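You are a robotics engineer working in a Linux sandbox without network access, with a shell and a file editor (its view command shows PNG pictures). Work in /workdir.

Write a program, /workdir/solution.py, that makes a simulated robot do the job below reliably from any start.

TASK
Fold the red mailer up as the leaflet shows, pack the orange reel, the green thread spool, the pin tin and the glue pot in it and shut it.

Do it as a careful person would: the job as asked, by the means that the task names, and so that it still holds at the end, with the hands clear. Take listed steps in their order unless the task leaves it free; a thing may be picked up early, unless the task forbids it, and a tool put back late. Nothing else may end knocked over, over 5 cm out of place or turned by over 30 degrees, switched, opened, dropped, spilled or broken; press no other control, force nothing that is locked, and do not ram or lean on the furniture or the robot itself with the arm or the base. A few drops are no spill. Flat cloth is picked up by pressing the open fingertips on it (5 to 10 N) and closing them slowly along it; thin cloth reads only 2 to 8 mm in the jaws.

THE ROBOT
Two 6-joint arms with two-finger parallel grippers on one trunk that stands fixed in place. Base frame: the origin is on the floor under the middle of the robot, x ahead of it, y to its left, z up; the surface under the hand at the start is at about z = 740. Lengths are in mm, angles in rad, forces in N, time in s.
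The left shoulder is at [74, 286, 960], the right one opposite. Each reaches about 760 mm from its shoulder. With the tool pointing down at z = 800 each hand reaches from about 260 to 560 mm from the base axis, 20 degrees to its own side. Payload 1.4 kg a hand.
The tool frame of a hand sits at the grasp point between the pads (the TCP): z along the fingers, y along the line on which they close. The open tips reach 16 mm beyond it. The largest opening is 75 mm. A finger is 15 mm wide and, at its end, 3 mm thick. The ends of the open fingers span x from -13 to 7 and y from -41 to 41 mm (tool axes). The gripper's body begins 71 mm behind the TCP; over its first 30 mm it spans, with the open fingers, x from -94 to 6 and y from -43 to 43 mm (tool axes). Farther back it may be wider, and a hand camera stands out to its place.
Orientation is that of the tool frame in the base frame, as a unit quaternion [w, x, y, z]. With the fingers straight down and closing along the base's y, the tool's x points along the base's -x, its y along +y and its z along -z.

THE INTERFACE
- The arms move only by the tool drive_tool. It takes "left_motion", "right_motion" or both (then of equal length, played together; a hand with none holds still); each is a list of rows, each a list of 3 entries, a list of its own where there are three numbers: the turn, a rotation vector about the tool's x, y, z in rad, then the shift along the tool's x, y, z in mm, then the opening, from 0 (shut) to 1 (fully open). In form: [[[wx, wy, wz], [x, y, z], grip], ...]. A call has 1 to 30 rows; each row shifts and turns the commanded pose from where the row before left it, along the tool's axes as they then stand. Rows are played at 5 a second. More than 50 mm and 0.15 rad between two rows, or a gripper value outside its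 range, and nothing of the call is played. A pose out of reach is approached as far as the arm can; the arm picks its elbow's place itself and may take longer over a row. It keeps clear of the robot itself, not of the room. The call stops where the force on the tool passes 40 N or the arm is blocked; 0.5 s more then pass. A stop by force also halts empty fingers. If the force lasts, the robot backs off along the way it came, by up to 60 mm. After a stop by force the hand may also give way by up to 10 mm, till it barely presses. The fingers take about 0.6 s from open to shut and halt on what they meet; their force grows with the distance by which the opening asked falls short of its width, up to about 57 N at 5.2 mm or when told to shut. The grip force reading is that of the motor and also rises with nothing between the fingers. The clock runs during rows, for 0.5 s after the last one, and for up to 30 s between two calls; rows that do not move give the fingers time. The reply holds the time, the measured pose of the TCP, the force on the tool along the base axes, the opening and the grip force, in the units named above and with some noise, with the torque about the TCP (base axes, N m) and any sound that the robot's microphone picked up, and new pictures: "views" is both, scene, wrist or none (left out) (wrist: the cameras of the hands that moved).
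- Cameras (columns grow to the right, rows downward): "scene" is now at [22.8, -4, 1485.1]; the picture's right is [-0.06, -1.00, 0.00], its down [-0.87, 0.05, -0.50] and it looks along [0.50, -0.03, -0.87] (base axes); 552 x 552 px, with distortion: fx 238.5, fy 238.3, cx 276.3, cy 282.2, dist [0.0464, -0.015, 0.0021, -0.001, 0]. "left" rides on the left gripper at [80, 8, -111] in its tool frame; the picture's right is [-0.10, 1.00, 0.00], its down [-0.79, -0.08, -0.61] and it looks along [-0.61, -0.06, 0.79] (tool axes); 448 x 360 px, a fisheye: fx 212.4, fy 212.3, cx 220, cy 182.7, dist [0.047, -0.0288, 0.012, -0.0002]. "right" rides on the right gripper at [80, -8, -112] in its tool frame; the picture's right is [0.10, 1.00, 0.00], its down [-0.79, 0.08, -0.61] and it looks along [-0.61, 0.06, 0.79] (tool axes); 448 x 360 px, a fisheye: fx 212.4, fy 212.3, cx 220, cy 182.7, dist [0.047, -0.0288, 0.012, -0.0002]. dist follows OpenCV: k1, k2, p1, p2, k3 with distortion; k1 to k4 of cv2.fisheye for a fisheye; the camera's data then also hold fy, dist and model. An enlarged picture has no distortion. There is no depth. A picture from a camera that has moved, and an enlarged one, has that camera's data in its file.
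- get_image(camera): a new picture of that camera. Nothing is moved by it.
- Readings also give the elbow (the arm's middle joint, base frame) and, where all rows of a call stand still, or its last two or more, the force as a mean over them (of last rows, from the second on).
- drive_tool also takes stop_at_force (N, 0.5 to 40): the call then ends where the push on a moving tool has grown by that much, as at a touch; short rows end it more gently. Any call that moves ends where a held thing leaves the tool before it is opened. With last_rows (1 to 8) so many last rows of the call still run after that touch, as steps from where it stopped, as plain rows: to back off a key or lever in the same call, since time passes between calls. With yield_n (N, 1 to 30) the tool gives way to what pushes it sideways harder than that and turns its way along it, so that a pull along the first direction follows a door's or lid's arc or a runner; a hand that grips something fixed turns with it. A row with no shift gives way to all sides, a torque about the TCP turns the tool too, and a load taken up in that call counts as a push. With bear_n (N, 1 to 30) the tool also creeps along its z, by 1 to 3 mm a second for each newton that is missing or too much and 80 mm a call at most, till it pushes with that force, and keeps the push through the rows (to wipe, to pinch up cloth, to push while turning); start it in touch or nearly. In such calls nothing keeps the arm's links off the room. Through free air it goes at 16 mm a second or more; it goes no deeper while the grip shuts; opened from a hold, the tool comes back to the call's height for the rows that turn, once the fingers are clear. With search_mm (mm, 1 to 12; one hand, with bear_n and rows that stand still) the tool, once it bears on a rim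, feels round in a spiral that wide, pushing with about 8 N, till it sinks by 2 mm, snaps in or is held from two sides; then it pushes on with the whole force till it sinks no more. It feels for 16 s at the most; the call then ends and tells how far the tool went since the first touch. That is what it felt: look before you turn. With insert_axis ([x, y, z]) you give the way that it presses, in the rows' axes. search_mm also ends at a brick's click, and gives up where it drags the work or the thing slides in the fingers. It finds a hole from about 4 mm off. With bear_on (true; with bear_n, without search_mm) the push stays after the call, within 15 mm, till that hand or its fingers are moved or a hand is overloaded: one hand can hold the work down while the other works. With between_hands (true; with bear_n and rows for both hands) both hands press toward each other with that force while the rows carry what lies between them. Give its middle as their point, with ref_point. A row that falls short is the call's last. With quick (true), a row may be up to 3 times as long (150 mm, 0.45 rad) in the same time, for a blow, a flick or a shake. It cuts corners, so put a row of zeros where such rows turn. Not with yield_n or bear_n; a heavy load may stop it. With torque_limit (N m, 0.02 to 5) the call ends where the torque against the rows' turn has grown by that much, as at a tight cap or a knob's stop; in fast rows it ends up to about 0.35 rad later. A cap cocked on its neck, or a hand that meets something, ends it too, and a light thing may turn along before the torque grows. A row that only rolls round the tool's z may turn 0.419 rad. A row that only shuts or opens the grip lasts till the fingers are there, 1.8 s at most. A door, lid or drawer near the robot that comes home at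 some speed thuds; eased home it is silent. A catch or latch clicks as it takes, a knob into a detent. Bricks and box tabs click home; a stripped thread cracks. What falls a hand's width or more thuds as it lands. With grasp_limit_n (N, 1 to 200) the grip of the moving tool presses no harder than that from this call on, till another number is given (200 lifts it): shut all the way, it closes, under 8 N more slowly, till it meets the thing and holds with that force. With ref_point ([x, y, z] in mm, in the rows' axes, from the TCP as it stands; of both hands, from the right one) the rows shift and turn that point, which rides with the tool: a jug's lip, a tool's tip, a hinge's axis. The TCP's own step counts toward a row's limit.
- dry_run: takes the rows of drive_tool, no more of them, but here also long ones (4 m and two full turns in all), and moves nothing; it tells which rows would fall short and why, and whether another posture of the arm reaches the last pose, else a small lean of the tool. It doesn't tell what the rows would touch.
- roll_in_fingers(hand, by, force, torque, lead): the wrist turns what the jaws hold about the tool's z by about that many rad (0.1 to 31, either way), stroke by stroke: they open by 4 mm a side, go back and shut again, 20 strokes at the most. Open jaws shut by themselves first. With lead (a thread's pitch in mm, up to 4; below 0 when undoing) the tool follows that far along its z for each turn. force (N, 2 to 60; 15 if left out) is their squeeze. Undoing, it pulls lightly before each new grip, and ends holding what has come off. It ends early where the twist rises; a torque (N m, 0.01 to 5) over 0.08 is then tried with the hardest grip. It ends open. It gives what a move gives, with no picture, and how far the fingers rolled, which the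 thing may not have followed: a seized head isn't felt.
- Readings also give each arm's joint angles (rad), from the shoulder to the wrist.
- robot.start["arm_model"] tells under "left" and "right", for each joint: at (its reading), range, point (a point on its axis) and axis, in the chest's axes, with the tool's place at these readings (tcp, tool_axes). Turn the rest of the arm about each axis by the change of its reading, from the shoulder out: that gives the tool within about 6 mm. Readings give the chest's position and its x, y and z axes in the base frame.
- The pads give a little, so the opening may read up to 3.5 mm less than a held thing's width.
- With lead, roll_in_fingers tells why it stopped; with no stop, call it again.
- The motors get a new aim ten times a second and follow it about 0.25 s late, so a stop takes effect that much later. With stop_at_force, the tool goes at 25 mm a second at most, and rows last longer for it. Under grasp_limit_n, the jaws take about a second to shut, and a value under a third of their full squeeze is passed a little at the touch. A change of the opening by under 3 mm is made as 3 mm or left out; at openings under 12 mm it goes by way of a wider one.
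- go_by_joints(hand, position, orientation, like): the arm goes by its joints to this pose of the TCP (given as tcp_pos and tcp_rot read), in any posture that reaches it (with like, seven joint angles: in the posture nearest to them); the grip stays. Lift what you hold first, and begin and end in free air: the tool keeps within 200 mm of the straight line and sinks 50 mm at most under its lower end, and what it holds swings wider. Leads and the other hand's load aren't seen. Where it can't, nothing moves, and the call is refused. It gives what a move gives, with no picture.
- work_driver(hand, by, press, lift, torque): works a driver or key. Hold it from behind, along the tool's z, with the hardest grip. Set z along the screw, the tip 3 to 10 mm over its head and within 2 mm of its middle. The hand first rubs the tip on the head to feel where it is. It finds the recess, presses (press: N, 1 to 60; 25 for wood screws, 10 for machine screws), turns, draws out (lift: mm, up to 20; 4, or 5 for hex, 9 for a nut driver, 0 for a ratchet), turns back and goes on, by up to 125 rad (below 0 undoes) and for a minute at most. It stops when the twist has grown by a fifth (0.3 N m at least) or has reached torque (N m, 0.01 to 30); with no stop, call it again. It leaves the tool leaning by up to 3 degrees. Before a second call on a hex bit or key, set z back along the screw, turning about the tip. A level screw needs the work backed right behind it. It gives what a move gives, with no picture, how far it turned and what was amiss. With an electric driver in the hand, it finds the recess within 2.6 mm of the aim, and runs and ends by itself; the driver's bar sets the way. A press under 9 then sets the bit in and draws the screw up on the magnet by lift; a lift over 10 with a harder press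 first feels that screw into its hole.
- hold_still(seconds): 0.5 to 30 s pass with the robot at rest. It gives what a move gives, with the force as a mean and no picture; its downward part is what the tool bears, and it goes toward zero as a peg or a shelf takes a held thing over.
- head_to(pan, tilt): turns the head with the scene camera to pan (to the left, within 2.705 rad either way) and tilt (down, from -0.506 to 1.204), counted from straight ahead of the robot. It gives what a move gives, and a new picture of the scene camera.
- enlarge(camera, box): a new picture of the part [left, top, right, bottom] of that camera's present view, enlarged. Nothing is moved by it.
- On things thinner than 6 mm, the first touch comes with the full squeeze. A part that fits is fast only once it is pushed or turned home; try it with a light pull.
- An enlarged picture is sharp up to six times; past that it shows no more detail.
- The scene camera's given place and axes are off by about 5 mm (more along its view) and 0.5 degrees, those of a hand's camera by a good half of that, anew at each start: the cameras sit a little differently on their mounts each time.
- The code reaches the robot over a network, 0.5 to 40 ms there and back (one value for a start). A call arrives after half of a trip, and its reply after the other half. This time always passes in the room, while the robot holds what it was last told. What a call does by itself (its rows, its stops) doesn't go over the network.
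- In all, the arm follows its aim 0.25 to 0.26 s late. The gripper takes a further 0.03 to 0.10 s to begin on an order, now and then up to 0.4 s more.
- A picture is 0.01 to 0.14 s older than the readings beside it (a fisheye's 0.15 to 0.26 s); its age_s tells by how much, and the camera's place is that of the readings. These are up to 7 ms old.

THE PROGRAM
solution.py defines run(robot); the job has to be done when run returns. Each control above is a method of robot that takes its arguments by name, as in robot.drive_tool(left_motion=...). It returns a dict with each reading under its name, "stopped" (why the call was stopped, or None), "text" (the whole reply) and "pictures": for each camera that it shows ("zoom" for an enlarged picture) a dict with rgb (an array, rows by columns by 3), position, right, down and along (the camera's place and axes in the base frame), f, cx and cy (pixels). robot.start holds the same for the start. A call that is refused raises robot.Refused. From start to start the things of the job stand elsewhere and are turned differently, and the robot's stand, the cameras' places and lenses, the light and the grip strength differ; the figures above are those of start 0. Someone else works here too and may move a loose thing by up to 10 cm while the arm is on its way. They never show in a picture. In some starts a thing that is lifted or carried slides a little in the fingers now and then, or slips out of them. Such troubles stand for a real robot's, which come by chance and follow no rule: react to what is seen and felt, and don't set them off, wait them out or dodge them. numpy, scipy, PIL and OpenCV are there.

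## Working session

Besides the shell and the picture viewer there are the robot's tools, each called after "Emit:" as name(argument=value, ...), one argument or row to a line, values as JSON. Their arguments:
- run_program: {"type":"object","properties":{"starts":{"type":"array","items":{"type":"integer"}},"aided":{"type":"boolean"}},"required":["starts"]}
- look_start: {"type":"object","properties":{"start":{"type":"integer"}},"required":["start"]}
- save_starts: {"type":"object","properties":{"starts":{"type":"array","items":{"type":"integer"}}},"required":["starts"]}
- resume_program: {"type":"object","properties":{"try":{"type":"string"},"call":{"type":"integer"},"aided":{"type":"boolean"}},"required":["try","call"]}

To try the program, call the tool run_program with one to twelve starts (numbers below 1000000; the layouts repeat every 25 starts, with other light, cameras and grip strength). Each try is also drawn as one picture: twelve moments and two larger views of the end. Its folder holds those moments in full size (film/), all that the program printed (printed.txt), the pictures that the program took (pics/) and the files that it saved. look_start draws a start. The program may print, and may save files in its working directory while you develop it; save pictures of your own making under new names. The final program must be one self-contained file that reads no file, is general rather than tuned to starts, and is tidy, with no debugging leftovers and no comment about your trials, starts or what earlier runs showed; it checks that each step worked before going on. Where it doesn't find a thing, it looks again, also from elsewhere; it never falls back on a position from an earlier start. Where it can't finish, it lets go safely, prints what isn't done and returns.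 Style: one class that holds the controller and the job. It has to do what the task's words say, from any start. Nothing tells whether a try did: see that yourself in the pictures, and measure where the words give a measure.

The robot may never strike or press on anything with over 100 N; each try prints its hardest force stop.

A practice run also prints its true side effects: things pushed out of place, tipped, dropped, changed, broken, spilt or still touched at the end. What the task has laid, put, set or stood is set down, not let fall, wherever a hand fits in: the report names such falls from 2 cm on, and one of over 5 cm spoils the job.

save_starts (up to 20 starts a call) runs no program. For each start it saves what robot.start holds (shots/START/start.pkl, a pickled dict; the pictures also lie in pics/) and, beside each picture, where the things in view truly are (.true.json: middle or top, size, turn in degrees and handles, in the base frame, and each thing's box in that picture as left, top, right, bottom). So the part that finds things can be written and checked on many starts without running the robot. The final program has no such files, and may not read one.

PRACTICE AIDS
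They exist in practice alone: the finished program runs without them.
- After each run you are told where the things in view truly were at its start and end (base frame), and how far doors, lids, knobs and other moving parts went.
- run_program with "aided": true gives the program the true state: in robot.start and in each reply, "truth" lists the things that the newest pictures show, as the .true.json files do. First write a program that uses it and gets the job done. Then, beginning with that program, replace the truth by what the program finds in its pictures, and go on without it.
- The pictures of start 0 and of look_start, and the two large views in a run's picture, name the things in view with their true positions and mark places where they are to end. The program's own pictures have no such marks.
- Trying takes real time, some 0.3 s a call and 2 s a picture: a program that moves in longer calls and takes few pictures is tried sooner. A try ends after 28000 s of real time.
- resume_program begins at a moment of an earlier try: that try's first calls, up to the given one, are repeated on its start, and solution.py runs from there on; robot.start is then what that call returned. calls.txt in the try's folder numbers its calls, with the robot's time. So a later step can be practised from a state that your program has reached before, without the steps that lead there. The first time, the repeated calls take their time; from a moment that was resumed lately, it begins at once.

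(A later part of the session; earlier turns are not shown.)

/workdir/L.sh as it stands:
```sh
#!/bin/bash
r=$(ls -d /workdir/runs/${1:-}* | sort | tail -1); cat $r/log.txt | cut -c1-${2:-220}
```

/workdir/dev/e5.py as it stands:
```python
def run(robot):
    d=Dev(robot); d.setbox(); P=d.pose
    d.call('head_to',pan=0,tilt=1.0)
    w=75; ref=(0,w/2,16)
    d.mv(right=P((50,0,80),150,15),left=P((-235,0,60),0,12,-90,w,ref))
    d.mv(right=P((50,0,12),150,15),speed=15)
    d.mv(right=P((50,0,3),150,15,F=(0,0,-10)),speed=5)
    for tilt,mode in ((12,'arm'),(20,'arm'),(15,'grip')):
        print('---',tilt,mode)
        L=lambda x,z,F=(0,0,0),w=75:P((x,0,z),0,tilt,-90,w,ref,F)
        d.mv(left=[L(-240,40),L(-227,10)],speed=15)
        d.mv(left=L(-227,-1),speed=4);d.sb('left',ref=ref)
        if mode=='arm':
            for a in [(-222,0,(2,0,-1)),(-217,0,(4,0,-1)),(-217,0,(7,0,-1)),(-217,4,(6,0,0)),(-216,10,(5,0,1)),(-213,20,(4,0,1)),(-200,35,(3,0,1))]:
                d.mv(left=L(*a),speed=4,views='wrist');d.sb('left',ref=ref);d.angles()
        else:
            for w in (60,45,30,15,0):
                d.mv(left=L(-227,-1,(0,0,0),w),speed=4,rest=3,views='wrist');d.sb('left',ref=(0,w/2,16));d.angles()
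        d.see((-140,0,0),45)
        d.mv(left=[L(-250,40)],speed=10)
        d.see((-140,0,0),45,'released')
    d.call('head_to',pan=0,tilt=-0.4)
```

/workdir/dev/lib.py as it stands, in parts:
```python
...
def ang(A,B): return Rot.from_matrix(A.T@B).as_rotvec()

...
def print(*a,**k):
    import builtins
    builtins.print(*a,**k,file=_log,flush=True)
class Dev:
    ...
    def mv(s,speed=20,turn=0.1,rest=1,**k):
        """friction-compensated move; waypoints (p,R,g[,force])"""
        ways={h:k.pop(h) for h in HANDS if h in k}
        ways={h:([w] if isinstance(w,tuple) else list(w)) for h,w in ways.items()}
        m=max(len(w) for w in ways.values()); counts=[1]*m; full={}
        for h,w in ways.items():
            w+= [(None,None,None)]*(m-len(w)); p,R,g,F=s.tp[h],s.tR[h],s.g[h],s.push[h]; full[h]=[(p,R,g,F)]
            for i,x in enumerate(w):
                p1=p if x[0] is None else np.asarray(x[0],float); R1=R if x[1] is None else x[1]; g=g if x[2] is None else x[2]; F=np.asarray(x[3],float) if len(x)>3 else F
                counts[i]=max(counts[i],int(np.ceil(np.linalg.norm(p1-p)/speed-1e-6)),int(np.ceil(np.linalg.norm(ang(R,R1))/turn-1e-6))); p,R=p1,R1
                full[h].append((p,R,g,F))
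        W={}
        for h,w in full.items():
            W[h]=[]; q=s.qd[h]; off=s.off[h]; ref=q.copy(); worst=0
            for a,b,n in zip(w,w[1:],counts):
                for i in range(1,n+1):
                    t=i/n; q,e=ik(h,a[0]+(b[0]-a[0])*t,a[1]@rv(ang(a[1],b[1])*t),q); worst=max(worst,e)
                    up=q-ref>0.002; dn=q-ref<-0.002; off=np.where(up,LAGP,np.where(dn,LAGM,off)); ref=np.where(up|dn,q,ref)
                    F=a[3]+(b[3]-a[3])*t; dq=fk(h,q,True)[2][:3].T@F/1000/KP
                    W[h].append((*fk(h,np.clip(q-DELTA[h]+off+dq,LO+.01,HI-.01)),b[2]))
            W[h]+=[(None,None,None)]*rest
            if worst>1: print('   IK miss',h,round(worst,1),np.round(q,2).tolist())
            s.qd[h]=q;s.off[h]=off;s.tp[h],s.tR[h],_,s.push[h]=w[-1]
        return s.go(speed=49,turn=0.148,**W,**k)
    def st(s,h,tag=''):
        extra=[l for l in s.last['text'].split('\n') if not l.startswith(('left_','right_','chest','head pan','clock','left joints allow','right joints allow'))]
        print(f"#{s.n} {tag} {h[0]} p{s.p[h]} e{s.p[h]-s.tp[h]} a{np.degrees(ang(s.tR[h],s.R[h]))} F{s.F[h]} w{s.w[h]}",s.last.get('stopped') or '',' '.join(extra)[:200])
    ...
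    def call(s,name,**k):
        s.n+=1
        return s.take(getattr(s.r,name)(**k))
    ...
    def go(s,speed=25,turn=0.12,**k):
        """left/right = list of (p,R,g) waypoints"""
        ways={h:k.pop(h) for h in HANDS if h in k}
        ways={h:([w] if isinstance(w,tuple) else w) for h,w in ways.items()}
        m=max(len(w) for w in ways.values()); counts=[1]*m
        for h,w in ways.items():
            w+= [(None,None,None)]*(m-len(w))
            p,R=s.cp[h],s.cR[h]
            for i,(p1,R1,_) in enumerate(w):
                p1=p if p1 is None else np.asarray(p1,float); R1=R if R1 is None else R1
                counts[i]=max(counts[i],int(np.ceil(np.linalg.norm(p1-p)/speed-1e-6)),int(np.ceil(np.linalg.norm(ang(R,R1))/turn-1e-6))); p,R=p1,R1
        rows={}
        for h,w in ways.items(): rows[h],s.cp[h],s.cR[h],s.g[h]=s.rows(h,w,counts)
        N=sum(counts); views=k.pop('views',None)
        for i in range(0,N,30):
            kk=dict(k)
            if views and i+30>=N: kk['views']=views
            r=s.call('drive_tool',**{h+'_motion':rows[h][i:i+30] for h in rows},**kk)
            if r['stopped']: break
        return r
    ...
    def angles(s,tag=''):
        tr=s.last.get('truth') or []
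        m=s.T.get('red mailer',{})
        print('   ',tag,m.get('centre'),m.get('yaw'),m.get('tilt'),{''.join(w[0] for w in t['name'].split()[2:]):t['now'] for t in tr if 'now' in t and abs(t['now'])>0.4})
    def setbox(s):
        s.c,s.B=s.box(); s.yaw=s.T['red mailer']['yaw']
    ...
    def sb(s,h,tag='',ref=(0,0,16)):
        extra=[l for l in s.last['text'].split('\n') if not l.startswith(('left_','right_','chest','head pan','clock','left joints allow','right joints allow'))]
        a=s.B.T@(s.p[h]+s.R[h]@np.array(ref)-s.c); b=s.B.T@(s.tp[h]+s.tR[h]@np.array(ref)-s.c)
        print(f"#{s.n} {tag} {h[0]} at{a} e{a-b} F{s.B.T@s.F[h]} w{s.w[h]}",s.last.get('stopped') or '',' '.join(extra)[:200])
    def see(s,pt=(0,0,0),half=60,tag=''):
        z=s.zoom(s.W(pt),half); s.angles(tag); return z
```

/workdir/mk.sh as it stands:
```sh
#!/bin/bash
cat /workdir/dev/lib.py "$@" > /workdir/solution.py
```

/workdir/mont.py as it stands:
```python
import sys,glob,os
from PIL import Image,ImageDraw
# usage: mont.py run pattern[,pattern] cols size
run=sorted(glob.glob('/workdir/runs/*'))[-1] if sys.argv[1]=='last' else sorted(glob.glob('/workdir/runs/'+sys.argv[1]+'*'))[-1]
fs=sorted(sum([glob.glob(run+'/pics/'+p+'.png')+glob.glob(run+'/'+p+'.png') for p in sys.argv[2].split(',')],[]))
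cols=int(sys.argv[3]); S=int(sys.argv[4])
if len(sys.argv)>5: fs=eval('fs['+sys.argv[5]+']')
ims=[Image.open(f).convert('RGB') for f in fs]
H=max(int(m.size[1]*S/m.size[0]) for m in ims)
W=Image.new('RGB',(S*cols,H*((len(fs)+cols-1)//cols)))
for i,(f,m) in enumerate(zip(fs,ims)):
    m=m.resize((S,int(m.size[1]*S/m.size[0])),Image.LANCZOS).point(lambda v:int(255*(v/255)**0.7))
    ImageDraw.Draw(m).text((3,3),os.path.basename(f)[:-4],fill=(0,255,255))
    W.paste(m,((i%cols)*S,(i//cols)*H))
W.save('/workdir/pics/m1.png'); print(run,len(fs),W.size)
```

```bash
cd /workdir; ./L.sh | paste -sd' ' | sed 's/#/\n#/g; s/  */ /g'
```

```text
--- 12 arm 
#6 l at[-233.5 -5. 3.8] e[-6.5 -5. 4.8] F[-1.6 1.6 4.3] w75.0 stops so far: 1, the hardest at 40 N 
#7 l at[-228.4 -5.6 3.7] e[-6.4 -5.6 3.7] F[-4.7 -5.5 3.4] w75.0 stops so far: 1, the hardest at 40 N [441.0, -41.0, 742.0] -75.0 0 {} 
#8 l at[-212.4 -5.5 4.4] e[ 4.6 -5.5 4.4] F[-2.8 -3.5 1.7] w75.0 stops so far: 1, the hardest at 40 N [443.0, -45.0, 741.0] -74.0 0 {} 
#9 l at[-195.8 -0.7 7.2] e[21.2 -0.7 7.2] F[-3.5 -5.2 2.2] w75.0 stops so far: 1, the hardest at 40 N [447.0, -55.0, 742.0] -73.0 0 {} 
#10 l at[-189.7 5.7 11.9] e[27.3 5.7 7.9] F[-0.3 1. -4. ] w75.0 stops so far: 1, the hardest at 40 N [447.0, -55.0, 742.0] -73.0 0 {} 
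#11 l at[-189.7 6. 21.5] e[26.3 6. 11.5] F[ 0.1 1.4 -3.3] w75.0 stops so far: 1, the hardest at 40 N [447.0, -55.0, 742.0] -73.0 0 {} 
#12 l at[-193.3 -0.9 27.4] e[19.7 -0.9 7.4] F[-0.3 0.8 -4.3] w75.0 stops so far: 1, the hardest at 40 N [447.0, -55.0, 742.0] -73.0 0 {} 
#13 l at[-192.1 -0.3 39.6] e[ 7.9 -0.3 4.6] F[-2. 0.2 -4.4] w75.0 stops so far: 1, the hardest at 40 N [447.0, -55.0, 742.0] -73.0 0 {} [447.0, -55.0, 742.0] -73.0 0 {} released [447.0, -55.0, 742.0] -73.0 0 {} --- 20 arm 
#19 l at[-240.3 -2. 3.2] e[-13.3 -2. 4.2] F[-1.8 1.6 6.6] w75.0 stops so far: 1, the hardest at 40 N 
#20 l at[-238.7 -2.2 3.5] e[-16.7 -2.2 3.5] F[-5.3 -4.2 3.5] w75.0 stops so far: 1, the hardest at 40 N [447.0, -55.0, 742.0] -73.0 0 {} 
#21 l at[-221. -1.5 4.9] e[-4. -1.5 4.9] F[-3.7 -4.6 1.8] w75.0 stops so far: 1, the hardest at 40 N [447.0, -55.0, 742.0] -73.0 0 {} 
#22 l at[-205.2 2.5 8.9] e[11.8 2.5 8.9] F[-3.3 -4.8 1.4] w75.0 stops so far: 1, the hardest at 40 N [447.0, -55.0, 742.0] -73.0 0 {} 
#23 l at[-202.9 7. 12.7] e[14.1 7. 8.7] F[-0.2 -0.4 -3.7] w75.0 stops so far: 1, the hardest at 40 N [447.0, -55.0, 742.0] -73.0 0 {} 
#24 l at[-203.2 6.8 19.8] e[12.8 6.8 9.8] F[ 0.4 0.5 -4.8] w75.0 stops so far: 1, the hardest at 40 N [447.0, -55.0, 742.0] -73.0 0 {} 
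#25 l at[-203.8 4.8 27.2] e[9.2 4.8 7.2] F[-0.9 -0.5 -3.6] w75.0 stops so far: 1, the hardest at 40 N [447.0, -55.0, 742.0] -73.0 0 {} 
#26 l at[-193.5 0.5 41.4] e[6.5 0.5 6.4] F[-1.2 -0.1 -3.9] w75.0 stops so far: 1, the hardest at 40 N [447.0, -55.0, 742.0] -73.0 0 {} [447.0, -55.0, 742.0] -73.0 0 {} released [447.0, -55.0, 742.0] -73.0 0 {} --- 15 grip 
#31 l at[-238.2 -3. 3.3] e[-11.2 -3. 4.3] F[-2.1 -1.2 7. ] w74.9 stops so far: 1, the hardest at 40 N 
#32 l at[-231.8 -3.2 3.2] e[-12.1 -3.2 2.3] F[-0.3 -0. 6.2] w59.8 stops so far: 1, the hardest at 40 N [447.0, -55.0, 741.0] -73.0 0 {} 
#33 l at[-224.8 -3. 3.8] e[-12.3 -3. 0.9] F[-0.6 0.2 3.3] w45.0 stops so far: 1, the hardest at 40 N [447.0, -55.0, 741.0] -73.0 0 {} 
#34 l at[-217.4 -2.9 4.9] e[-12.1 -2.9 0.1] F[-1.9 -1.4 3.2] w29.9 stops so far: 1, the hardest at 40 N [447.0, -55.0, 741.0] -73.0 0 {} 
#35 l at[-210.5 -3.7 6.2] e[-12.5 -3.7 -0.5] F[-0.3 -0.6 2.3] w14.9 stops so far: 1, the hardest at 40 N [447.0, -55.0, 741.0] -73.0 0 {} 
#36 l at[-203. -3.3 7.9] e[-12.2 -3.3 -0.8] F[0.1 0.9 2.8] w0.0 stops so far: 1, the hardest at 40 N [447.0, -55.0, 741.0] -73.0 0 {} [447.0, -55.0, 741.0] -73.0 0 {} released [447.0, -55.0, 741.0] -73.0 0 {}
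```

```bash
cd /workdir; head -7 runs/008*/calls.txt; python3 mont.py last 'film/0[0-2]*,*zoom' 3 500 :6
```

```text
1 1.2 s head_to
2 6.8 s drive_tool
3 8.5 s drive_tool
4 9.5 s drive_tool
5 11.2 s drive_tool
6 12.6 s drive_tool
7 13.7 s drive_tool
/workdir/runs/008_start24 6 (1500, 1000)
```

View /workdir/pics/m1.png

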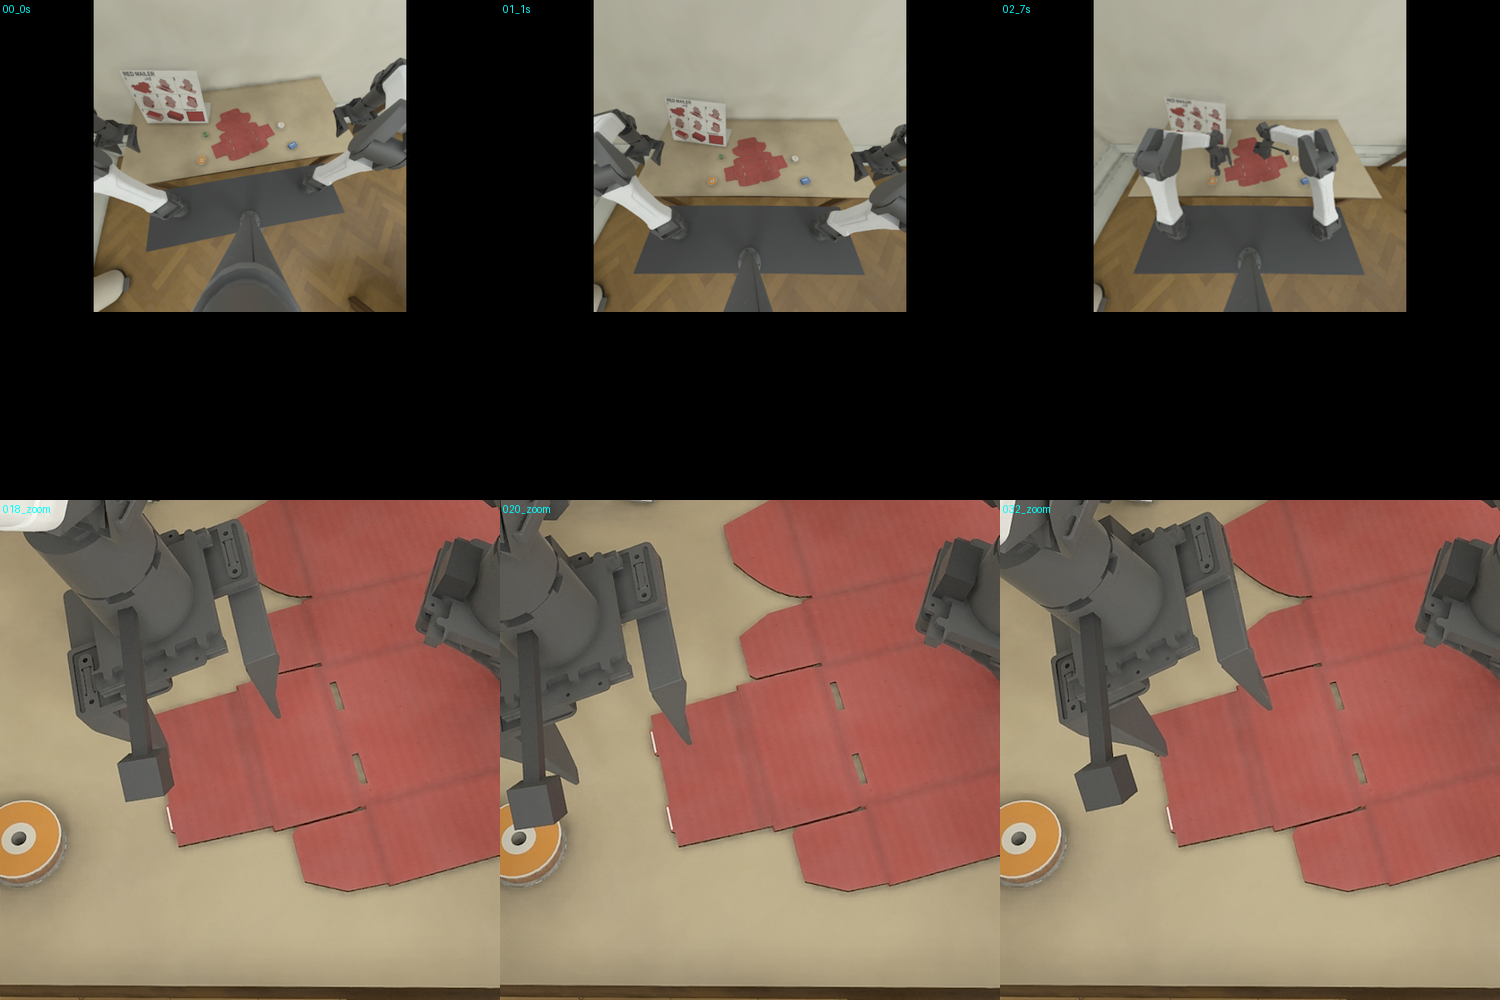

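```bash
cd /workdir; python3 - <<'E'
s=open('dev/lib.py').read()
s=s.replace("int(np.ceil(np.linalg.norm(ang(R,R1))/turn-1e-6))); p,R=p1,R1\n                full","int(np.ceil(np.linalg.norm(ang(R,R1))/turn-1e-6)),int(np.ceil(np.linalg.norm(F-full[h][-1][3])*2.5/speed-1e-6))); p,R=p1,R1\n                full")
s=s.replace("            if r['stopped']: break","            if r['stopped']: print('!! STOP',s.n,r['stopped'],r['text'][-300:]); break")
s=s.replace("'right joints allow'))]","'right joints allow','stops so far'))]")
open('dev/lib.py','w').write(s)
s=open('dev/e5.py').read()
s=s.replace("d.mv(right=P((50,0,3),150,15,F=(0,0,-10)),speed=5)","d.mv(right=[P((50,0,2),150,15),P((50,0,2),150,15,F=(0,0,-12))],speed=4);d.sb('right')")
s=s.replace("d.mv(left=L(*a),speed=4,views='wrist')","d.mv(left=L(*a),speed=3,views='wrist')")
open('dev/e5.py','w').write(s)
E
./mk.sh dev/e5.py; cat > L.sh <<'E'
#!/bin/bash
r=$(ls -d /workdir/runs/${1:-}* | sort | tail -1); cat $r/log.txt | paste -sd' ' | sed 's/#/\n#/g; s/---/\n---/g; s/  */ /g; s/\[ /[/g; s/\.0\([],} ]\)/\1/g' | cut -c1-${2:-260}; cat $r/printed.txt | tail -20
E
```

```text
(no output)
```

Emit:
run_program(
  starts=[24],
  aided=true,
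)

```text
start 24: the program ran to its end; ended at 55 s after 40 calls; force stops 0; side effects: kit box is still touched; picture: runs/009_start24/film.png
truly, at the start (base frame, mm): red mailer middle [441.0, -41.0, 741.0], turned -75.0 degrees; orange reel middle [335.0, 239.0, 748.0], turned -17.0 degrees; red mailer inside top [445.0, -40.0, 743.0], turned -75.0 degrees; green thread spool middle [521.0, 208.0, 753.0], turned -32.0 degrees; pin tin middle [342.0, -353.0, 748.0], turned -68.0 degrees; glue pot middle [505.0, -315.0, 753.0], turned -179.0 degrees; red mailer left inner wall middle [391.0, 140.0, 741.0], turned to 0.0 degrees (shut 90.0, open 0.0); leaflet middle [750.0, 379.0, 873.0], turned -99.0 degrees; red mailer right front ear middle [390.0, -174.0, 741.0], turned to -0.0 degrees (shut 90.0, open 0.0); red mailer left wall top middle [400.0, 109.0, 741.0], turned to 0.0 degrees (shut 90.0, open 0.0); red mailer right inner wall middle [491.0, -223.0, 741.0], turned to 0.0 degrees (shut 90.0, open 0.0)
truly, at the end (base frame, mm): red mailer middle [442.0, -44.0, 741.0], turned -75.0 degrees; orange reel middle [335.0, 239.0, 748.0], turned -17.0 degrees; red mailer inside top [446.0, -43.0, 743.0], turned -75.0 degrees; green thread spool middle [521.0, 208.0, 753.0], turned -32.0 degrees; glue pot middle [505.0, -315.0, 753.0], turned -179.0 degrees; red mailer left inner wall middle [392.0, 137.0, 742.0], turned to 0.1 degrees (shut 90.0, open 0.0); red mailer right outer wall middle [475.0, -162.0, 742.0], turned to 0.2 degrees (shut 90.0, open 0.0); red mailer left wall top middle [401.0, 106.0, 742.0], turned to -0.2 degrees (shut 90.0, open 0.0); red mailer front wall middle [360.0, -67.0, 742.0], turned to 1.3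 degrees (shut 90.0, open 0.0); red mailer back wall middle [526.0, -21.0, 742.0], turned to 0.0 degrees (shut 90.0, open 0.0); red mailer right wall top middle [484.0, -194.0, 742.0], turned to -0.0 degrees (shut 90.0, open 0.0); red mailer right front ear middle [391.0, -177.0, 742.0], turned to 0.0 degrees (shut 90.0, open 0.0); red mailer right back ear middle [555.0, -132.0, 742.0], turned to 0.0 degrees (shut 90.0, open 0.0); red mailer left outer wall middle [410.0, 75.0, 742.0], turned to 0.0 degrees (shut 90.0, open 0.0); red mailer right inner wall middle [493.0, -225.0, 742.0], turned to -0.0 degrees (shut 90.0, open 0.0); red mailer left front ear middle [330.0, 44.0, 742.0], turned to 0.0 degrees (shut 90.0, open 0.0)
truly, parts that move: red mailer left inner wall turns from 90 (shut) to 0 (open) degrees: 0 at the start, -0.1 to 8.6 on the way, 0.1 at the end; red mailer right front ear turns from 90 (shut) to 0 (open) degrees: -0 at the start, -0 to -0 on the way, 0 at the end; red mailer left wall top turns from 90 (shut) to 0 (open) degrees: 0 at the start, -0.4 to 9 on the way, -0.2 at the end; red mailer right inner wall turns from 90 (shut) to 0 (open) degrees: 0 at the start, 0 to 0 on the way, -0 at the end; red mailer left outer wall turns from 90 (shut) to 0 (open) degrees: -0 at the start, -0 to 6.5 on the way, 0 at the end; red mailer right outer wall turns from 90 (shut) to 0 (open) degrees: -0 at the start, -0 to 0.2 on the way, 0.2 at the end; red mailer front wall turns from 90 (shut) to 0 (open) degrees: 0 at the start, 0 to 1.3 on the way, 1.3 at the end; red mailer right wall top turns from 90 (shut) to 0 (open) degrees: 0 at the start, 0 to 0 on the way, -0 at the end
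```

```bash
cd /workdir; ./L.sh
```

```text
#4 r at[48. 0.4 6.8] e[-2. 0.4 4.8] F[0.2 2.1 17.6] w0 
--- 12 arm 
#6 l at[-224.6 -0.7 3.5] e[2.4 -0.7 4.5] F[-0.2 1.5 7.8] w75 
#7 l at[-222.6 -1. 4. ] e[-0.6 -1. 4. ] F[-6.5 -3.1 4.7] w75 [441, -41, 741] -75 0 {} 
#8 l at[-214.3 -2.2 4.1] e[2.7 -2.2 4.1] F[-8.6 -6.1 4.4] w75 [441, -41, 741] -75 0 {} 
#9 l at[-213.6 -1.7 4.1] e[3.4 -1.7 4.1] F[-9. -2.4 2.9] w75 [441, -41, 741] -75 0 {} 
#10 l at[-213.1 -1.6 4.8] e[3.9 -1.6 0.8] F[-7.1 0. -3.9] w75 [441, -41, 741] -75 0 {} 
#11 l at[-213.4 -1.4 11.2] e[2.6 -1.4 1.2] F[-5.9 -0.5 -4. ] w75 [441, -41, 741] -75 0 {'liw': 0.7, 'lwt': 1, 'low': 2.1} 
#12 l at[-212.3 -1.5 21.7] e[0.7 -1.5 1.7] F[-6.2 -0.1 -3.7] w75 [441, -41, 741] -75 0 {'liw': 4.3, 'lwt': 4.6, 'low': 3.5} 
#13 l at[-209.5 -1.9 35.2] e[-9.5 -1.9 0.2] F[-5.1 -0.3 -4. ] w75 [441, -41, 741] -75 0 {'liw': 7.7, 'lwt': 8.3, 'low': 6.5} [441, -41, 741] -75 0 {'liw': 7.7, 'lwt': 8.3, 'low': 6.5} released [441, -41, 741] -75 0 {} 
--- 20 arm 
#19 l at[-229.7 0.7 3.2] e[-2.7 0.7 4.2] F[-2.9 -0.1 7.8] w75 
#20 l at[-227.9 0.1 3.4] e[-5.9 0.1 3.4] F[-7.4 -5.5 4.6] w75 [441, -41, 741] -75 0 {} 
#21 l at[-214.9 0.8 4. ] e[2.1 0.8 4. ] F[-5.7 -5.9 3.9] w75 [441, -41, 741] -75 0 {} 
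#22 l at[-214.4 0.9 4.1] e[2.6 0.9 4.1] F[-7.3 -5.8 3.1] w75 [441, -41, 741] -75 0 {} 
#23 l at[-214.4 0.9 5.4] e[2.6 0.9 1.4] F[-5.1 -2.4 -3.2] w75 [441, -41, 741] -75 0 {'low': 0.6} 
#24 l at[-214. 1.6 10.5] e[2. 1.6 0.5] F[-4.3 0.1 -5.2] w75 [441, -41, 741] -75 0 {'liw': 0.6, 'lwt': 0.8, 'low': 2} 
#25 l at[-213.4 1. 19.7] e[-0.4 1. -0.3] F[-4.5 -0.5 -4.3] w75 [441, -41, 741] -75 0 {'liw': 2.7, 'lwt': 3.1, 'low': 4.3} 
#26 l at[-209. 1. 34.5] e[-9. 1. -0.5] F[-6.5 0.1 -3.2] w75 [441, -41, 741] -75 0 {'liw': 8.6, 'lwt': 9, 'low': 5.7} [441, -41, 741] -75 0 {'liw': 8.6, 'lwt': 9, 'low': 5.7} released [441, -41, 741] -75 0 {} 
--- 15 grip 
#31 l at[-226.6 1.6 3.4] e[0.4 1.6 4.4] F[-1.2 0.5 7. ] w74.9 
#32 l at[-220.1 2. 3.6] e[-0.3 2. 2.7] F[-2. -1. 6.1] w59.8 [441, -41, 741] -75 0 {} 
#33 l at[-216. 1.4 3.3] e[-3.5 1.4 0.5] F[-0.8 1.2 6.6] w45 [441, -42, 741] -75 0 {} 
#34 l at[-215.1 0.8 3.3] e[-9.9 0.8 -1.5] F[-3.3 -0. 6.7] w30.1 [442, -42, 741] -75 0 {} 
#35 l at[-214.4 1.2 3.6] e[-16.4 1.2 -3.1] F[-3.3 1.3 5.6] w15.4 [442, -42, 741] -75 0 {} 
#36 l at[-209.2 0.5 5.8] e[-18.4 0.5 -2.9] F[-4.1 -0.9 6.4] w0 [442, -44, 741] -75 0 {'fw': 1.3} [442, -44, 741] -75 0 {'fw': 1.3} released [442, -44, 741] -75 0 {'fw': 1.3}
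```

```bash
cd /workdir; cat > dev/e6.py <<'E'
def run(robot):
    d=Dev(robot); d.setbox(); P=d.pose
    d.call('head_to',pan=0,tilt=1.0)
    w=75; ref=(0,-w/2,16); tilt=15
    L=lambda y,z,F=(0,0,0),w=75:P((-45,y,z),90,tilt,90,w,ref,F)
    d.mv(right=P((70,30,80),160,30),left=L(-140,60))
    d.mv(right=P((70,30,14),160,30),left=L(-126,12),speed=15)
    d.mv(right=[P((70,30,3),160,30),P((70,30,3),160,30,F=(0,0,-12))],left=L(-126,0),speed=4);d.sb('right');d.sb('left',ref=ref)
    arc=lambda a,r=59:(-56.5-r*np.cos(np.radians(a)),r*np.sin(np.radians(a)))
    def stp(*a):
        d.mv(left=list(a),speed=3,views='wrist');d.sb('left',ref=ref);d.angles()
    stp(L(-115,0,(0,4,-1)),L(-115,0,(0,6,-1)))
    stp(L(-115,5,(0,6,0)),L(*arc(15),(0,5,0)),L(*arc(30),(0,4,0)))
    stp(L(*arc(45),(0,3,0)))
    stp(L(-85,35,(0,1,0)))
    d.see((-20,-50,0),45)
    for y in (-70,-56,-45,-35,-22,-10):
        stp(L(y,30 if y<-30 else 22,(0,0,0)))
        d.mv(left=L(-125,15),speed=10);d.see((-20,-50,0),45,'released')
    d.call('hold_still',seconds=20);d.see((-20,-50,0),45,'after 20 s')
    d.call('head_to',pan=0,tilt=-0.4)
E
./mk.sh dev/e6.py
```

```text
(no output)
```

Emit:
run_program(
  starts=[24],
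  aided=true,
)

```text
start 24: the program ran to its end; ended at 95 s after 34 calls; force stops 0; side effects: kit box is still touched; picture: runs/010_start24/film.png
truly, at the start (base frame, mm): red mailer middle [441.0, -41.0, 741.0], turned -75.0 degrees; orange reel middle [335.0, 239.0, 748.0], turned -17.0 degrees; red mailer inside top [445.0, -40.0, 743.0], turned -75.0 degrees; green thread spool middle [521.0, 208.0, 753.0], turned -32.0 degrees; pin tin middle [342.0, -353.0, 748.0], turned -68.0 degrees; glue pot middle [505.0, -315.0, 753.0], turned -179.0 degrees; red mailer left inner wall middle [391.0, 140.0, 741.0], turned to 0.0 degrees (shut 90.0, open 0.0); leaflet middle [750.0, 379.0, 873.0], turned -99.0 degrees; red mailer right front ear middle [390.0, -174.0, 741.0], turned to -0.0 degrees (shut 90.0, open 0.0); red mailer left wall top middle [400.0, 109.0, 741.0], turned to 0.0 degrees (shut 90.0, open 0.0); red mailer right inner wall middle [491.0, -223.0, 741.0], turned to 0.0 degrees (shut 90.0, open 0.0)
truly, at the end (base frame, mm): red mailer middle [444.0, -39.0, 741.0], turned -76.0 degrees; orange reel middle [335.0, 239.0, 748.0], turned -17.0 degrees; red mailer inside top [448.0, -38.0, 743.0], turned -76.0 degrees; green thread spool middle [521.0, 208.0, 753.0], turned -32.0 degrees; red mailer right outer wall middle [474.0, -158.0, 742.0], turned to 0.0 degrees (shut 90.0, open 0.0); red mailer right back ear middle [554.0, -130.0, 742.0], turned to 0.0 degrees (shut 90.0, open 0.0); red mailer right wall top middle [482.0, -190.0, 742.0], turned to -0.0 degrees (shut 90.0, open 0.0); red mailer front wall middle [361.0, -60.0, 742.0], turned to 1.0 degrees (shut 90.0, open 0.0); red mailer back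 wall middle [528.0, -18.0, 741.0], turned to 0.0 degrees (shut 90.0, open 0.0); red mailer left front ear middle [334.0, 52.0, 742.0], turned to -0.0 degrees (shut 90.0, open 0.0); red mailer right inner wall middle [490.0, -221.0, 742.0], turned to -0.0 degrees (shut 90.0, open 0.0); red mailer right front ear middle [390.0, -171.0, 742.0], turned to 0.0 degrees (shut 90.0, open 0.0); red mailer right lid wing middle [635.0, -98.0, 741.0], turned to 0.0 degrees (shut 90.0, open 0.0); red mailer lid middle [609.0, 3.0, 742.0], turned to -0.0 degrees (shut 90.0, open 0.0); red mailer left outer wall middle [414.0, 80.0, 742.0], turned to -0.0 degrees (shut 90.0, open 0.0); red mailer left wall top middle [406.0, 112.0, 742.0], turned to -0.0 degrees (shut 90.0, open 0.0)
truly, parts that move: red mailer left inner wall turns from 90 (shut) to 0 (open) degrees: 0 at the start, 0 to 0 on the way, 0 at the end; red mailer right front ear turns from 90 (shut) to 0 (open) degrees: -0 at the start, -0 to -0 on the way, 0 at the end; red mailer left wall top turns from 90 (shut) to 0 (open) degrees: 0 at the start, 0 to 0 on the way, -0 at the end; red mailer right inner wall turns from 90 (shut) to 0 (open) degrees: 0 at the start, 0 to 0 on the way, -0 at the end; red mailer front wall turns from 90 (shut) to 0 (open) degrees: 0 at the start, 0 to 1 on the way, 1 at the end; red mailer left front ear turns from 90 (shut) to 0 (open) degrees: -0 at the start, -0 to -0 on the way, -0 at the end; red mailer right outer wall turns from 90 (shut) to 0 (open) degrees: -0 at the start, -0 to -0 on the way, 0 at the end; red mailer right back ear turns from 90 (shut) to 0 (open) degrees: 0 at the start, 0 to 0 on the way, 0 at the end
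```

```bash
cd /workdir; ./L.sh
```

```text
#4 r at[67.7 25.2 7.6] e[-2.3 -4.8 4.6] F[0.6 -8.2 18.1] w0 
#4 l at[-42.2 -125.9 8.5] e[2.8 0.1 8.5] F[1.8 -0.4 7.8] w74.9 
#5 l at[-43.6 -110.9 9. ] e[1.4 4.1 9. ] F[-8.5 -6.8 5.2] w75 [441, -41, 741] -75 0 {} 
#6 l at[-44.2 -93.3 26.7] e[0.8 14.3 -2.8] F[-0.2 -0. -3.9] w75 [444, -39, 741] -76 0 {'fw': 1} 
#7 l at[-44.1 -87.8 39.9] e[0.9 10.4 -1.8] F[-0.2 -1.4 -2.6] w75 [444, -39, 741] -76 0 {'fw': 1} 
#8 l at[-41.1 -84.5 41.9] e[3.9 0.5 6.9] F[-4. -2.7 -2.6] w75 left hand out of reach, approached as far as the arm can: row 1 (row 1: the arm would meet the other arm; short by 11 mm and 0 rad) [444, -39, 741] -76 0 {'fw': 1} [444, -39, 741] -76 0 {'fw': 1} 
#11 l at[-40.9 -82.7 42.6] e[4.1 -12.7 12.6] F[-2.7 -2.4 -1. ] w74.9 [444, -39, 741] -76 0 {'fw': 1} released [444, -39, 741] -76 0 {'fw': 1} 
#14 l at[-45.6 -70.7 56.2] e[-0.6 -14.7 26.2] F[-9.1 -4.4 -0.6] w75 left hand out of reach, approached as far as the arm can: row 24 (row 24: the arm would meet the other arm; short by 4 mm and 0 rad) [444, -39, 741] -76 0 {'fw': 1} released [444, -39, 741] -7
#17 l at[-45.4 -70.5 53.1] e[-0.4 -25.5 23.1] F[-5.9 -4.2 1.1] w75 left hand out of reach, approached as far as the arm can: row 25 (row 25: the arm would meet the other arm; short by 3 mm and 0 rad) [444, -39, 741] -76 0 {'fw': 1} released [444, -39, 741] -76
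#21 l at[-47.7 -68.8 52.1] e[-2.7 -33.8 22.1] F[-7.6 -5.4 1.7] w74.9 [444, -39, 741] -76 0 {'fw': 1} released [444, -39, 741] -76 0 {'fw': 1} 
#25 l at[-51.1 -79.5 44.8] e[-6.1 -57.5 22.8] F[-10. -7.9 1.4] w74.7 left hand out of reach, approached as far as the arm can: row 5 (row 5: the arm would meet the other arm; short by 3 mm and 0 rad) [444, -39, 741] -76 0 {'fw': 1} released [444, -39, 741] -76
#29 l at[-50.4 -80.1 44.9] e[-5.4 -70.1 22.9] F[-10. -8.2 1.6] w74.7 left hand out of reach, approached as far as the arm can: row 6 (row 6: the arm would meet the other arm; short by 3 mm and 0 rad) [444, -39, 741] -76 0 {'fw': 1} released [444, -39, 741] -76
```

```bash
cd /workdir; cat > dev/e7.py <<'E'
def run(robot):
    d=Dev(robot); d.setbox(); P=d.pose
    d.call('head_to',pan=0,tilt=1.0)
    w=75; ref=(0,w/2,16); tilt=15
    L=lambda x,z,F=(0,0,0),w=75:P((x,0,z),0,tilt,-90,w,ref,F)
    H=lambda z,F=(0,0,0):P((80,0,z),180,20,90,0,F=F)
    d.mv(right=H(80),left=L(-240,60))
    d.mv(right=H(14),left=L(-227,12),speed=15)
    d.mv(right=[H(3),H(3,(0,0,-12))],left=L(-227,0),speed=4);d.sb('right');d.sb('left',ref=ref)
    arc=lambda a,r=122:(-93-r*np.cos(np.radians(a)),r*np.sin(np.radians(a)))
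    def stp(*a,speed=3):
        d.mv(left=list(a),speed=speed,views='wrist');d.sb('left',ref=ref);d.angles()
    stp(L(-217,0,(4,0,-1)),L(-217,0,(7,0,-1)))
    stp(L(-217,4,(6,0,0)),L(*arc(5),(5,0,0)),L(*arc(15),(4,0,0)))
    stp(L(*arc(30),(2,0,0)),speed=5)
    stp(L(*arc(45),(1,0,0)),speed=5)
    stp(L(*arc(60,115),(0,0,0)),speed=5)
    stp(L(*arc(75,110),(0,0,0)),speed=5)
    d.see((-100,0,30),45)
    d.mv(left=[L(-200,90),L(-260,40)],speed=10);d.see((-100,0,30),45,'released')
    ref=(0,0,16);tilt=40
    L=lambda x,z,F=(0,0,0):P((x,0,z),0,tilt,-90,0,ref,F)
    for x in (-110,-95,-80,-65,-50):
        d.mv(left=[L(-230,20),L(-150,20)],speed=10)
        stp(L(x,35),speed=6)
        d.mv(left=[L(-170,25),L(-230,20)],speed=10);d.see((-100,0,30),45,'released')
    d.call('hold_still',seconds=20);d.see((-100,0,30),45,'after 20 s')
    d.call('head_to',pan=0,tilt=-0.4)
E
./mk.sh dev/e7.py
```

```text
(no output)
```

Emit:
run_program(
  starts=[24],
  aided=true,
)

```text
start 24: the program ran to its end; ended at 102 s after 37 calls; force stops 0; side effects: kit box is still touched; picture: runs/011_start24/film.png
truly, at the start (base frame, mm): red mailer middle [441.0, -41.0, 741.0], turned -75.0 degrees; orange reel middle [335.0, 239.0, 748.0], turned -17.0 degrees; red mailer inside top [445.0, -40.0, 743.0], turned -75.0 degrees; green thread spool middle [521.0, 208.0, 753.0], turned -32.0 degrees; pin tin middle [342.0, -353.0, 748.0], turned -68.0 degrees; glue pot middle [505.0, -315.0, 753.0], turned -179.0 degrees; red mailer left inner wall middle [391.0, 140.0, 741.0], turned to 0.0 degrees (shut 90.0, open 0.0); leaflet middle [750.0, 379.0, 873.0], turned -99.0 degrees; red mailer right front ear middle [390.0, -174.0, 741.0], turned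 to -0.0 degrees (shut 90.0, open 0.0); red mailer left wall top middle [400.0, 109.0, 741.0], turned to 0.0 degrees (shut 90.0, open 0.0); red mailer right inner wall middle [491.0, -223.0, 741.0], turned to 0.0 degrees (shut 90.0, open 0.0)
truly, at the end (base frame, mm): red mailer middle [441.0, -41.0, 741.0], turned -75.0 degrees; orange reel middle [335.0, 239.0, 748.0], turned -17.0 degrees; red mailer inside top [445.0, -40.0, 743.0], turned -75.0 degrees; green thread spool middle [521.0, 208.0, 753.0], turned -32.0 degrees; pin tin middle [342.0, -353.0, 748.0], turned -68.0 degrees; glue pot middle [505.0, -315.0, 753.0], turned -179.0 degrees; red mailer right outer wall middle [474.0, -159.0, 742.0], turned to 0.1 degrees (shut 90.0, open 0.0); red mailer left inner wall middle [391.0, 141.0, 742.0], turned to 0.5 degrees (shut 90.0, open 0.0); red mailer right wall top middle [483.0, -191.0, 742.0], turned to -0.0 degrees (shut 90.0, open 0.0); red mailer right front ear middle [390.0, -174.0, 742.0], turned to 0.1 degrees (shut 90.0, open 0.0); red mailer left wall top middle [400.0, 110.0, 742.0], turned to 0.3 degrees (shut 90.0, open 0.0); red mailer right back ear middle [554.0, -129.0, 742.0], turned to 0.1 degrees (shut 90.0, open 0.0); red mailer right inner wall middle [491.0, -222.0, 742.0], turned to -0.0 degrees (shut 90.0, open 0.0); red mailer left outer wall middle [409.0, 78.0, 742.0], turned to 0.0 degrees (shut 90.0, open 0.0); red mailer front wall middle [359.0, -63.0, 742.0], turned to 0.0 degrees (shut 90.0, open 0.0); red mailer back wall middle [525.0, -18.0, 741.0], turned to 0.0 degrees (shut 90.0, open 0.0)
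truly, parts that move: red mailer left inner wall turns from 90 (shut) to 0 (open) degrees: 0 at the start, 0 to 5.2 on the way, 0.5 at the end; red mailer right front ear turns from 90 (shut) to 0 (open) degrees: -0 at the start, -0 to 0.1 on the way, 0.1 at the end; red mailer left wall top turns from 90 (shut) to 0 (open) degrees: 0 at the start, 0 to 5.7 on the way, 0.3 at the end; red mailer right inner wall turns from 90 (shut) to 0 (open) degrees: 0 at the start, 0 to 0 on the way, -0 at the end; red mailer right outer wall turns from 90 (shut) to 0 (open) degrees: -0 at the start, -0 to 0.1 on the way, 0.1 at the end; red mailer right wall top turns from 90 (shut) to 0 (open) degrees: 0 at the start, 0 to 0 on the way, -0 at the end; red mailer left outer wall turns from 90 (shut) to 0 (open) degrees: -0 at the start, -0 to 6.2 on the way, 0 at the end; red mailer right back ear turns from 90 (shut) to 0 (open) degrees: 0 at the start, 0 to 0.1 on the way, 0.1 at the end
```

```bash
cd /workdir; ./L.sh
```

```text
#4 r at[79.1 -3.3 6.1] e[-0.9 -3.3 3.1] F[0.7 -4.5 16.2] w0 
#4 l at[-227.2 1.1 3.1] e[-0.2 1.1 3.1] F[0.7 3. 7.6] w74.9 
#5 l at[-213.9 0.6 3.9] e[3.1 0.6 3.9] F[-8.7 -4. 4.2] w75 [441, -41, 741] -75 0 {} 
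#6 l at[-211.4 1.4 29.2] e[-0.6 1.4 -2.4] F[-4.9 0.5 -3.9] w75 [441, -41, 741] -75 0 {'liw': 5.2, 'lwt': 5.7, 'low': 6.2} 
#7 l at[-196.3 3.1 61.1] e[2.3 3.1 0.1] F[-1.5 0.2 -4. ] w75 [441, -41, 741] -75 0 {'liw': 0.5} 
#8 l at[-177.3 3.5 85.6] e[2. 3.5 -0.7] F[-1.8 -0.6 -4.5] w75 [441, -41, 741] -75 0 {'liw': 0.5} 
#9 l at[-152. -0.4 101.3] e[-1.5 -0.4 1.7] F[-5.9 -6.4 -0.3] w75 [441, -41, 741] -75 0 {'liw': 0.5} 
#10 l at[-122.6 0.6 107.6] e[-1.1 0.6 1.4] F[-6.8 -7.1 -1.7] w75 [441, -41, 741] -75 0 {} [441, -41, 741] -75 0 {} released [441, -41, 741] -75 0 {'liw': 0.5} 
#16 l at[-111.4 2.7 34.6] e[-1.4 2.7 -0.4] F[-1.6 -0.6 -3.9] w0 [441, -41, 741] -75 0 {'liw': 0.5} released [441, -41, 741] -75 0 {'liw': 0.5} 
#20 l at[-93.4 0. 36. ] e[1.6 0. 1. ] F[-4.2 -6.2 2.5] w0 [441, -41, 741] -75 0 {'liw': 0.5} released [441, -41, 741] -75 0 {'liw': 0.5} 
#24 l at[-78.3 2.4 36.6] e[1.7 2.4 1.6] F[-4.3 -5.3 2.2] w0 [441, -41, 741] -75 0 {'liw': 0.5} released [441, -41, 741] -75 0 {'liw': 0.5} 
#28 l at[-63.9 3. 36.6] e[1.1 3. 1.6] F[-5.3 -5. 2.4] w0 [441, -41, 741] -75 0 {} released [441, -41, 741] -75 0 {'liw': 0.5} 
#32 l at[-48.8 2.7 36.7] e[1.2 2.7 1.7] F[-4.2 -5. 2.8] w0 [441, -41, 741] -75 0 {} released [441, -41, 741] -75 0 {'liw': 0.5} after 20 s [441, -41, 741] -75 0 {'liw': 0.5}
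```

```bash
cd /workdir; python3 - <<'E'
s=open('dev/e7.py').read()
a=s.index("    stp(L(-217,4"); b=s.index("    d.see((-100,0,30),45)\n")
s=s[:a]+"""    stp(L(-217,4,(6,0,0)),L(*arc(5),(6,0,0)),L(*arc(15),(6,0,0)))
    stp(L(-200,38,(5,0,0)),speed=3)
    stp(L(-185,42,(4,0,0)),speed=3)
    stp(L(-165,45,(3,0,0)),speed=4)
    stp(L(-145,45,(2,0,0)),speed=4)
    stp(L(-125,45,(1,0,0)),speed=4)
"""+s[b:]
s=s.replace("d.mv(left=[L(-200,90),L(-260,40)],speed=10)","d.mv(left=[L(-180,90),L(-200,130),L(-260,130)],speed=10)")
s=s.replace("    for x in (-110,","    d.mv(left=[L(-260,130),L(-260,20)])\n    for x in (-110,")
s=s.replace("L(-230,20),L(-150,20)","L(-230,10),L(-150,10)")
open('dev/e7.py','w').write(s)
E
./mk.sh dev/e7.py
```

```text
(no output)
```

Emit:
run_program(
  starts=[24],
  aided=true,
)

```text
start 24: the program ran to its end; ended at 107 s after 39 calls; force stops 0; side effects: kit box is still touched; picture: runs/012_start24/film.png
truly, at the start (base frame, mm): red mailer middle [441.0, -41.0, 741.0], turned -75.0 degrees; orange reel middle [335.0, 239.0, 748.0], turned -17.0 degrees; red mailer inside top [445.0, -40.0, 743.0], turned -75.0 degrees; green thread spool middle [521.0, 208.0, 753.0], turned -32.0 degrees; pin tin middle [342.0, -353.0, 748.0], turned -68.0 degrees; glue pot middle [505.0, -315.0, 753.0], turned -179.0 degrees; red mailer left inner wall middle [391.0, 140.0, 741.0], turned to 0.0 degrees (shut 90.0, open 0.0); leaflet middle [750.0, 379.0, 873.0], turned -99.0 degrees; red mailer right front ear middle [390.0, -174.0, 741.0], turned to -0.0 degrees (shut 90.0, open 0.0); red mailer left wall top middle [400.0, 109.0, 741.0], turned to 0.0 degrees (shut 90.0, open 0.0); red mailer right inner wall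 middle [491.0, -223.0, 741.0], turned to 0.0 degrees (shut 90.0, open 0.0)
truly, at the end (base frame, mm): red mailer middle [446.0, -63.0, 741.0], turned -72.0 degrees; orange reel middle [335.0, 239.0, 748.0], turned -17.0 degrees; red mailer inside top [450.0, -62.0, 743.0], turned -72.0 degrees; green thread spool middle [521.0, 208.0, 753.0], turned -32.0 degrees; pin tin middle [342.0, -353.0, 748.0], turned -68.0 degrees; glue pot middle [505.0, -315.0, 753.0], turned -179.0 degrees; red mailer right outer wall middle [484.0, -180.0, 742.0], turned to 0.2 degrees (shut 90.0, open 0.0); red mailer right wall top middle [494.0, -211.0, 742.0], turned to -0.0 degrees (shut 90.0, open 0.0); red mailer right front ear middle [401.0, -198.0, 742.0], turned to 0.4 degrees (shut 90.0, open 0.0); red mailer left inner wall middle [394.0, 99.0, 770.0], turned to 58.4 degrees (shut 90.0, open 0.0); red mailer right back ear middle [562.0, -146.0, 742.0], turned to 0.4 degrees (shut 90.0, open 0.0); red mailer right inner wall middle [504.0, -242.0, 742.0], turned to -0.0 degrees (shut 90.0, open 0.0); red mailer left wall top middle [398.0, 85.0, 743.0], turned to 8.0 degrees (shut 90.0, open 0.0); red mailer front wall middle [364.0, -89.0, 742.0], turned to 0.1 degrees (shut 90.0, open 0.0); red mailer back wall middle [528.0, -36.0, 741.0], turned to 0.0 degrees (shut 90.0, open 0.0); red mailer left outer wall middle [408.0, 54.0, 742.0], turned to 0.8 degrees (shut 90.0, open 0.0)
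truly, parts that move: red mailer left inner wall turns from 90 (shut) to 0 (open) degrees: 0 at the start, 0 to 114.8 on the way, 58.4 at the end; red mailer right front ear turns from 90 (shut) to 0 (open) degrees: -0 at the start, -0 to 0.4 on the way, 0.4 at the end; red mailer left wall top turns from 90 (shut) to 0 (open) degrees: 0 at the start, 0 to 22.3 on the way, 8 at the end; red mailer right inner wall turns from 90 (shut) to 0 (open) degrees: 0 at the start, 0 to 0 on the way, -0 at the end; red mailer right outer wall turns from 90 (shut) to 0 (open) degrees: -0 at the start, -0 to 0.4 on the way, 0.2 at the end; red mailer right wall top turns from 90 (shut) to 0 (open) degrees: 0 at the start, 0 to 0 on the way, -0 at the end; red mailer left outer wall turns from 90 (shut) to 0 (open) degrees: -0 at the start, -0.1 to 4.6 on the way, 0.8 at the end; red mailer right back ear turns from 90 (shut) to 0 (open) degrees: 0 at the start, 0 to 0.4 on the way, 0.4 at the end
```

```bash
cd /workdir; ./L.sh;  python3 mont.py last '*zoom,*left' 6 280 2:20
```

```text
#4 r at[79.3 -4.2 6.5] e[-0.7 -4.2 3.5] F[2. -7.5 16.1] w0 
#4 l at[-227.1 1. 3.1] e[-0.1 1. 3.1] F[-0.6 1.4 7.5] w74.9 
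#5 l at[-214.4 0.7 3.5] e[2.6 0.7 3.5] F[-9.1 -4.7 2.7] w75 [441, -41, 741] -75 0 {} 
#6 l at[-210.4 1. 29.5] e[0.5 1. -2.1] F[-6.5 0.3 -3.6] w75 [441, -41, 741] -75 0 {'liw': 7.3, 'lwt': 7.7, 'low': 4.6} 
#7 l at[-207. 0.7 37.3] e[-7. 0.7 -0.7] F[-11.3 -4.8 1.5] w75 [441, -41, 741] -75 0 {'liw': 11.5, 'lwt': 11.9, 'low': 4.6} 
#8 l at[-198.1 1.1 46. ] e[-13.1 1.1 4. ] F[-10.9 -5.8 3.9] w75 [441, -41, 741] -75 0 {'liw': 21.1, 'lwt': 22.3} 
#9 l at[-183.2 1. 56.9] e[-18.2 1. 11.9] F[-10.7 -4.6 7.6] w75 [441, -41, 741] -75 0 {'liw': 43.6, 'lwt': 18.8} 
#10 l at[-135.7 1.5 58.8] e[9.3 1.5 13.8] F[-4.3 -5.5 4.5] w74.9 [441, -41, 741] -75 0 {'liw': 98.8, 'lwt': 15.5} 
#11 l at[-121.1 2. 51.7] e[3.9 2. 6.7] F[-6.8 -6.3 2.5] w75 [441, -41, 741] -75 0 {'liw': 114.8, 'lwt': 16.1} [441, -41, 741] -75 0 {'liw': 114.8, 'lwt': 16.1} released [441, -41, 741] -75 0 {'liw': 58.4, 'lwt': 7.8} 
#18 l at[-156.6 -0.6 5.9] e[-46.6 -0.6 -29.1] F[-13.6 -0.2 -3.3] w0 [441, -43, 741] -74 0 {'liw': 67.8, 'lwt': 9.3} released [441, -43, 741] -74 0 {'liw': 58.4, 'lwt': 8.5, 'low': 0.8} 
#22 l at[-151. -0. 5.9] e[-56. -0. -29.1] F[-16.3 -1. 0.2] w0 [442, -48, 741] -73 0 {'liw': 70.5, 'lwt': 7.8} released [442, -49, 741] -73 0 {'liw': 58.4, 'lwt': 8.5, 'low': 0.8} 
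#26 l at[-145. -1.6 5.2] e[-65. -1.6 -29.8] F[-22.2 -5.1 7.5] w0 [443, -54, 741] -73 0 {'liw': 74.7, 'lwt': 5.7} released [443, -54, 741] -73 0 {'liw': 58.4, 'lwt': 8.5, 'low': 0.9} 
#30 l at[-138. 1.3 5.8] e[-73. 1.3 -29.2] F[-24.8 -4.8 9.4] w0 [445, -60, 741] -72 0 {'liw': 76.5, 'lwt': 5} released [445, -60, 741] -72 0 {'liw': 58.4, 'lwt': 8.3, 'low': 0.8} 
#34 l at[-133.7 -0.6 5.5] e[-83.7 -0.6 -29.5] F[-26.9 -6. 14.4] w0 [446, -64, 741] -72 0 {'liw': 79.4, 'lwt': 4.4} released [446, -64, 741] -72 0 {'liw': 58.4, 'lwt': 8.1, 'low': 0.8} after 20 s [446, -63, 741] -72 0 {'liw': 58.4, 'lwt': 8, 'low': 0.8}
/workdir/runs/012_start24 18 (1680, 840)
```

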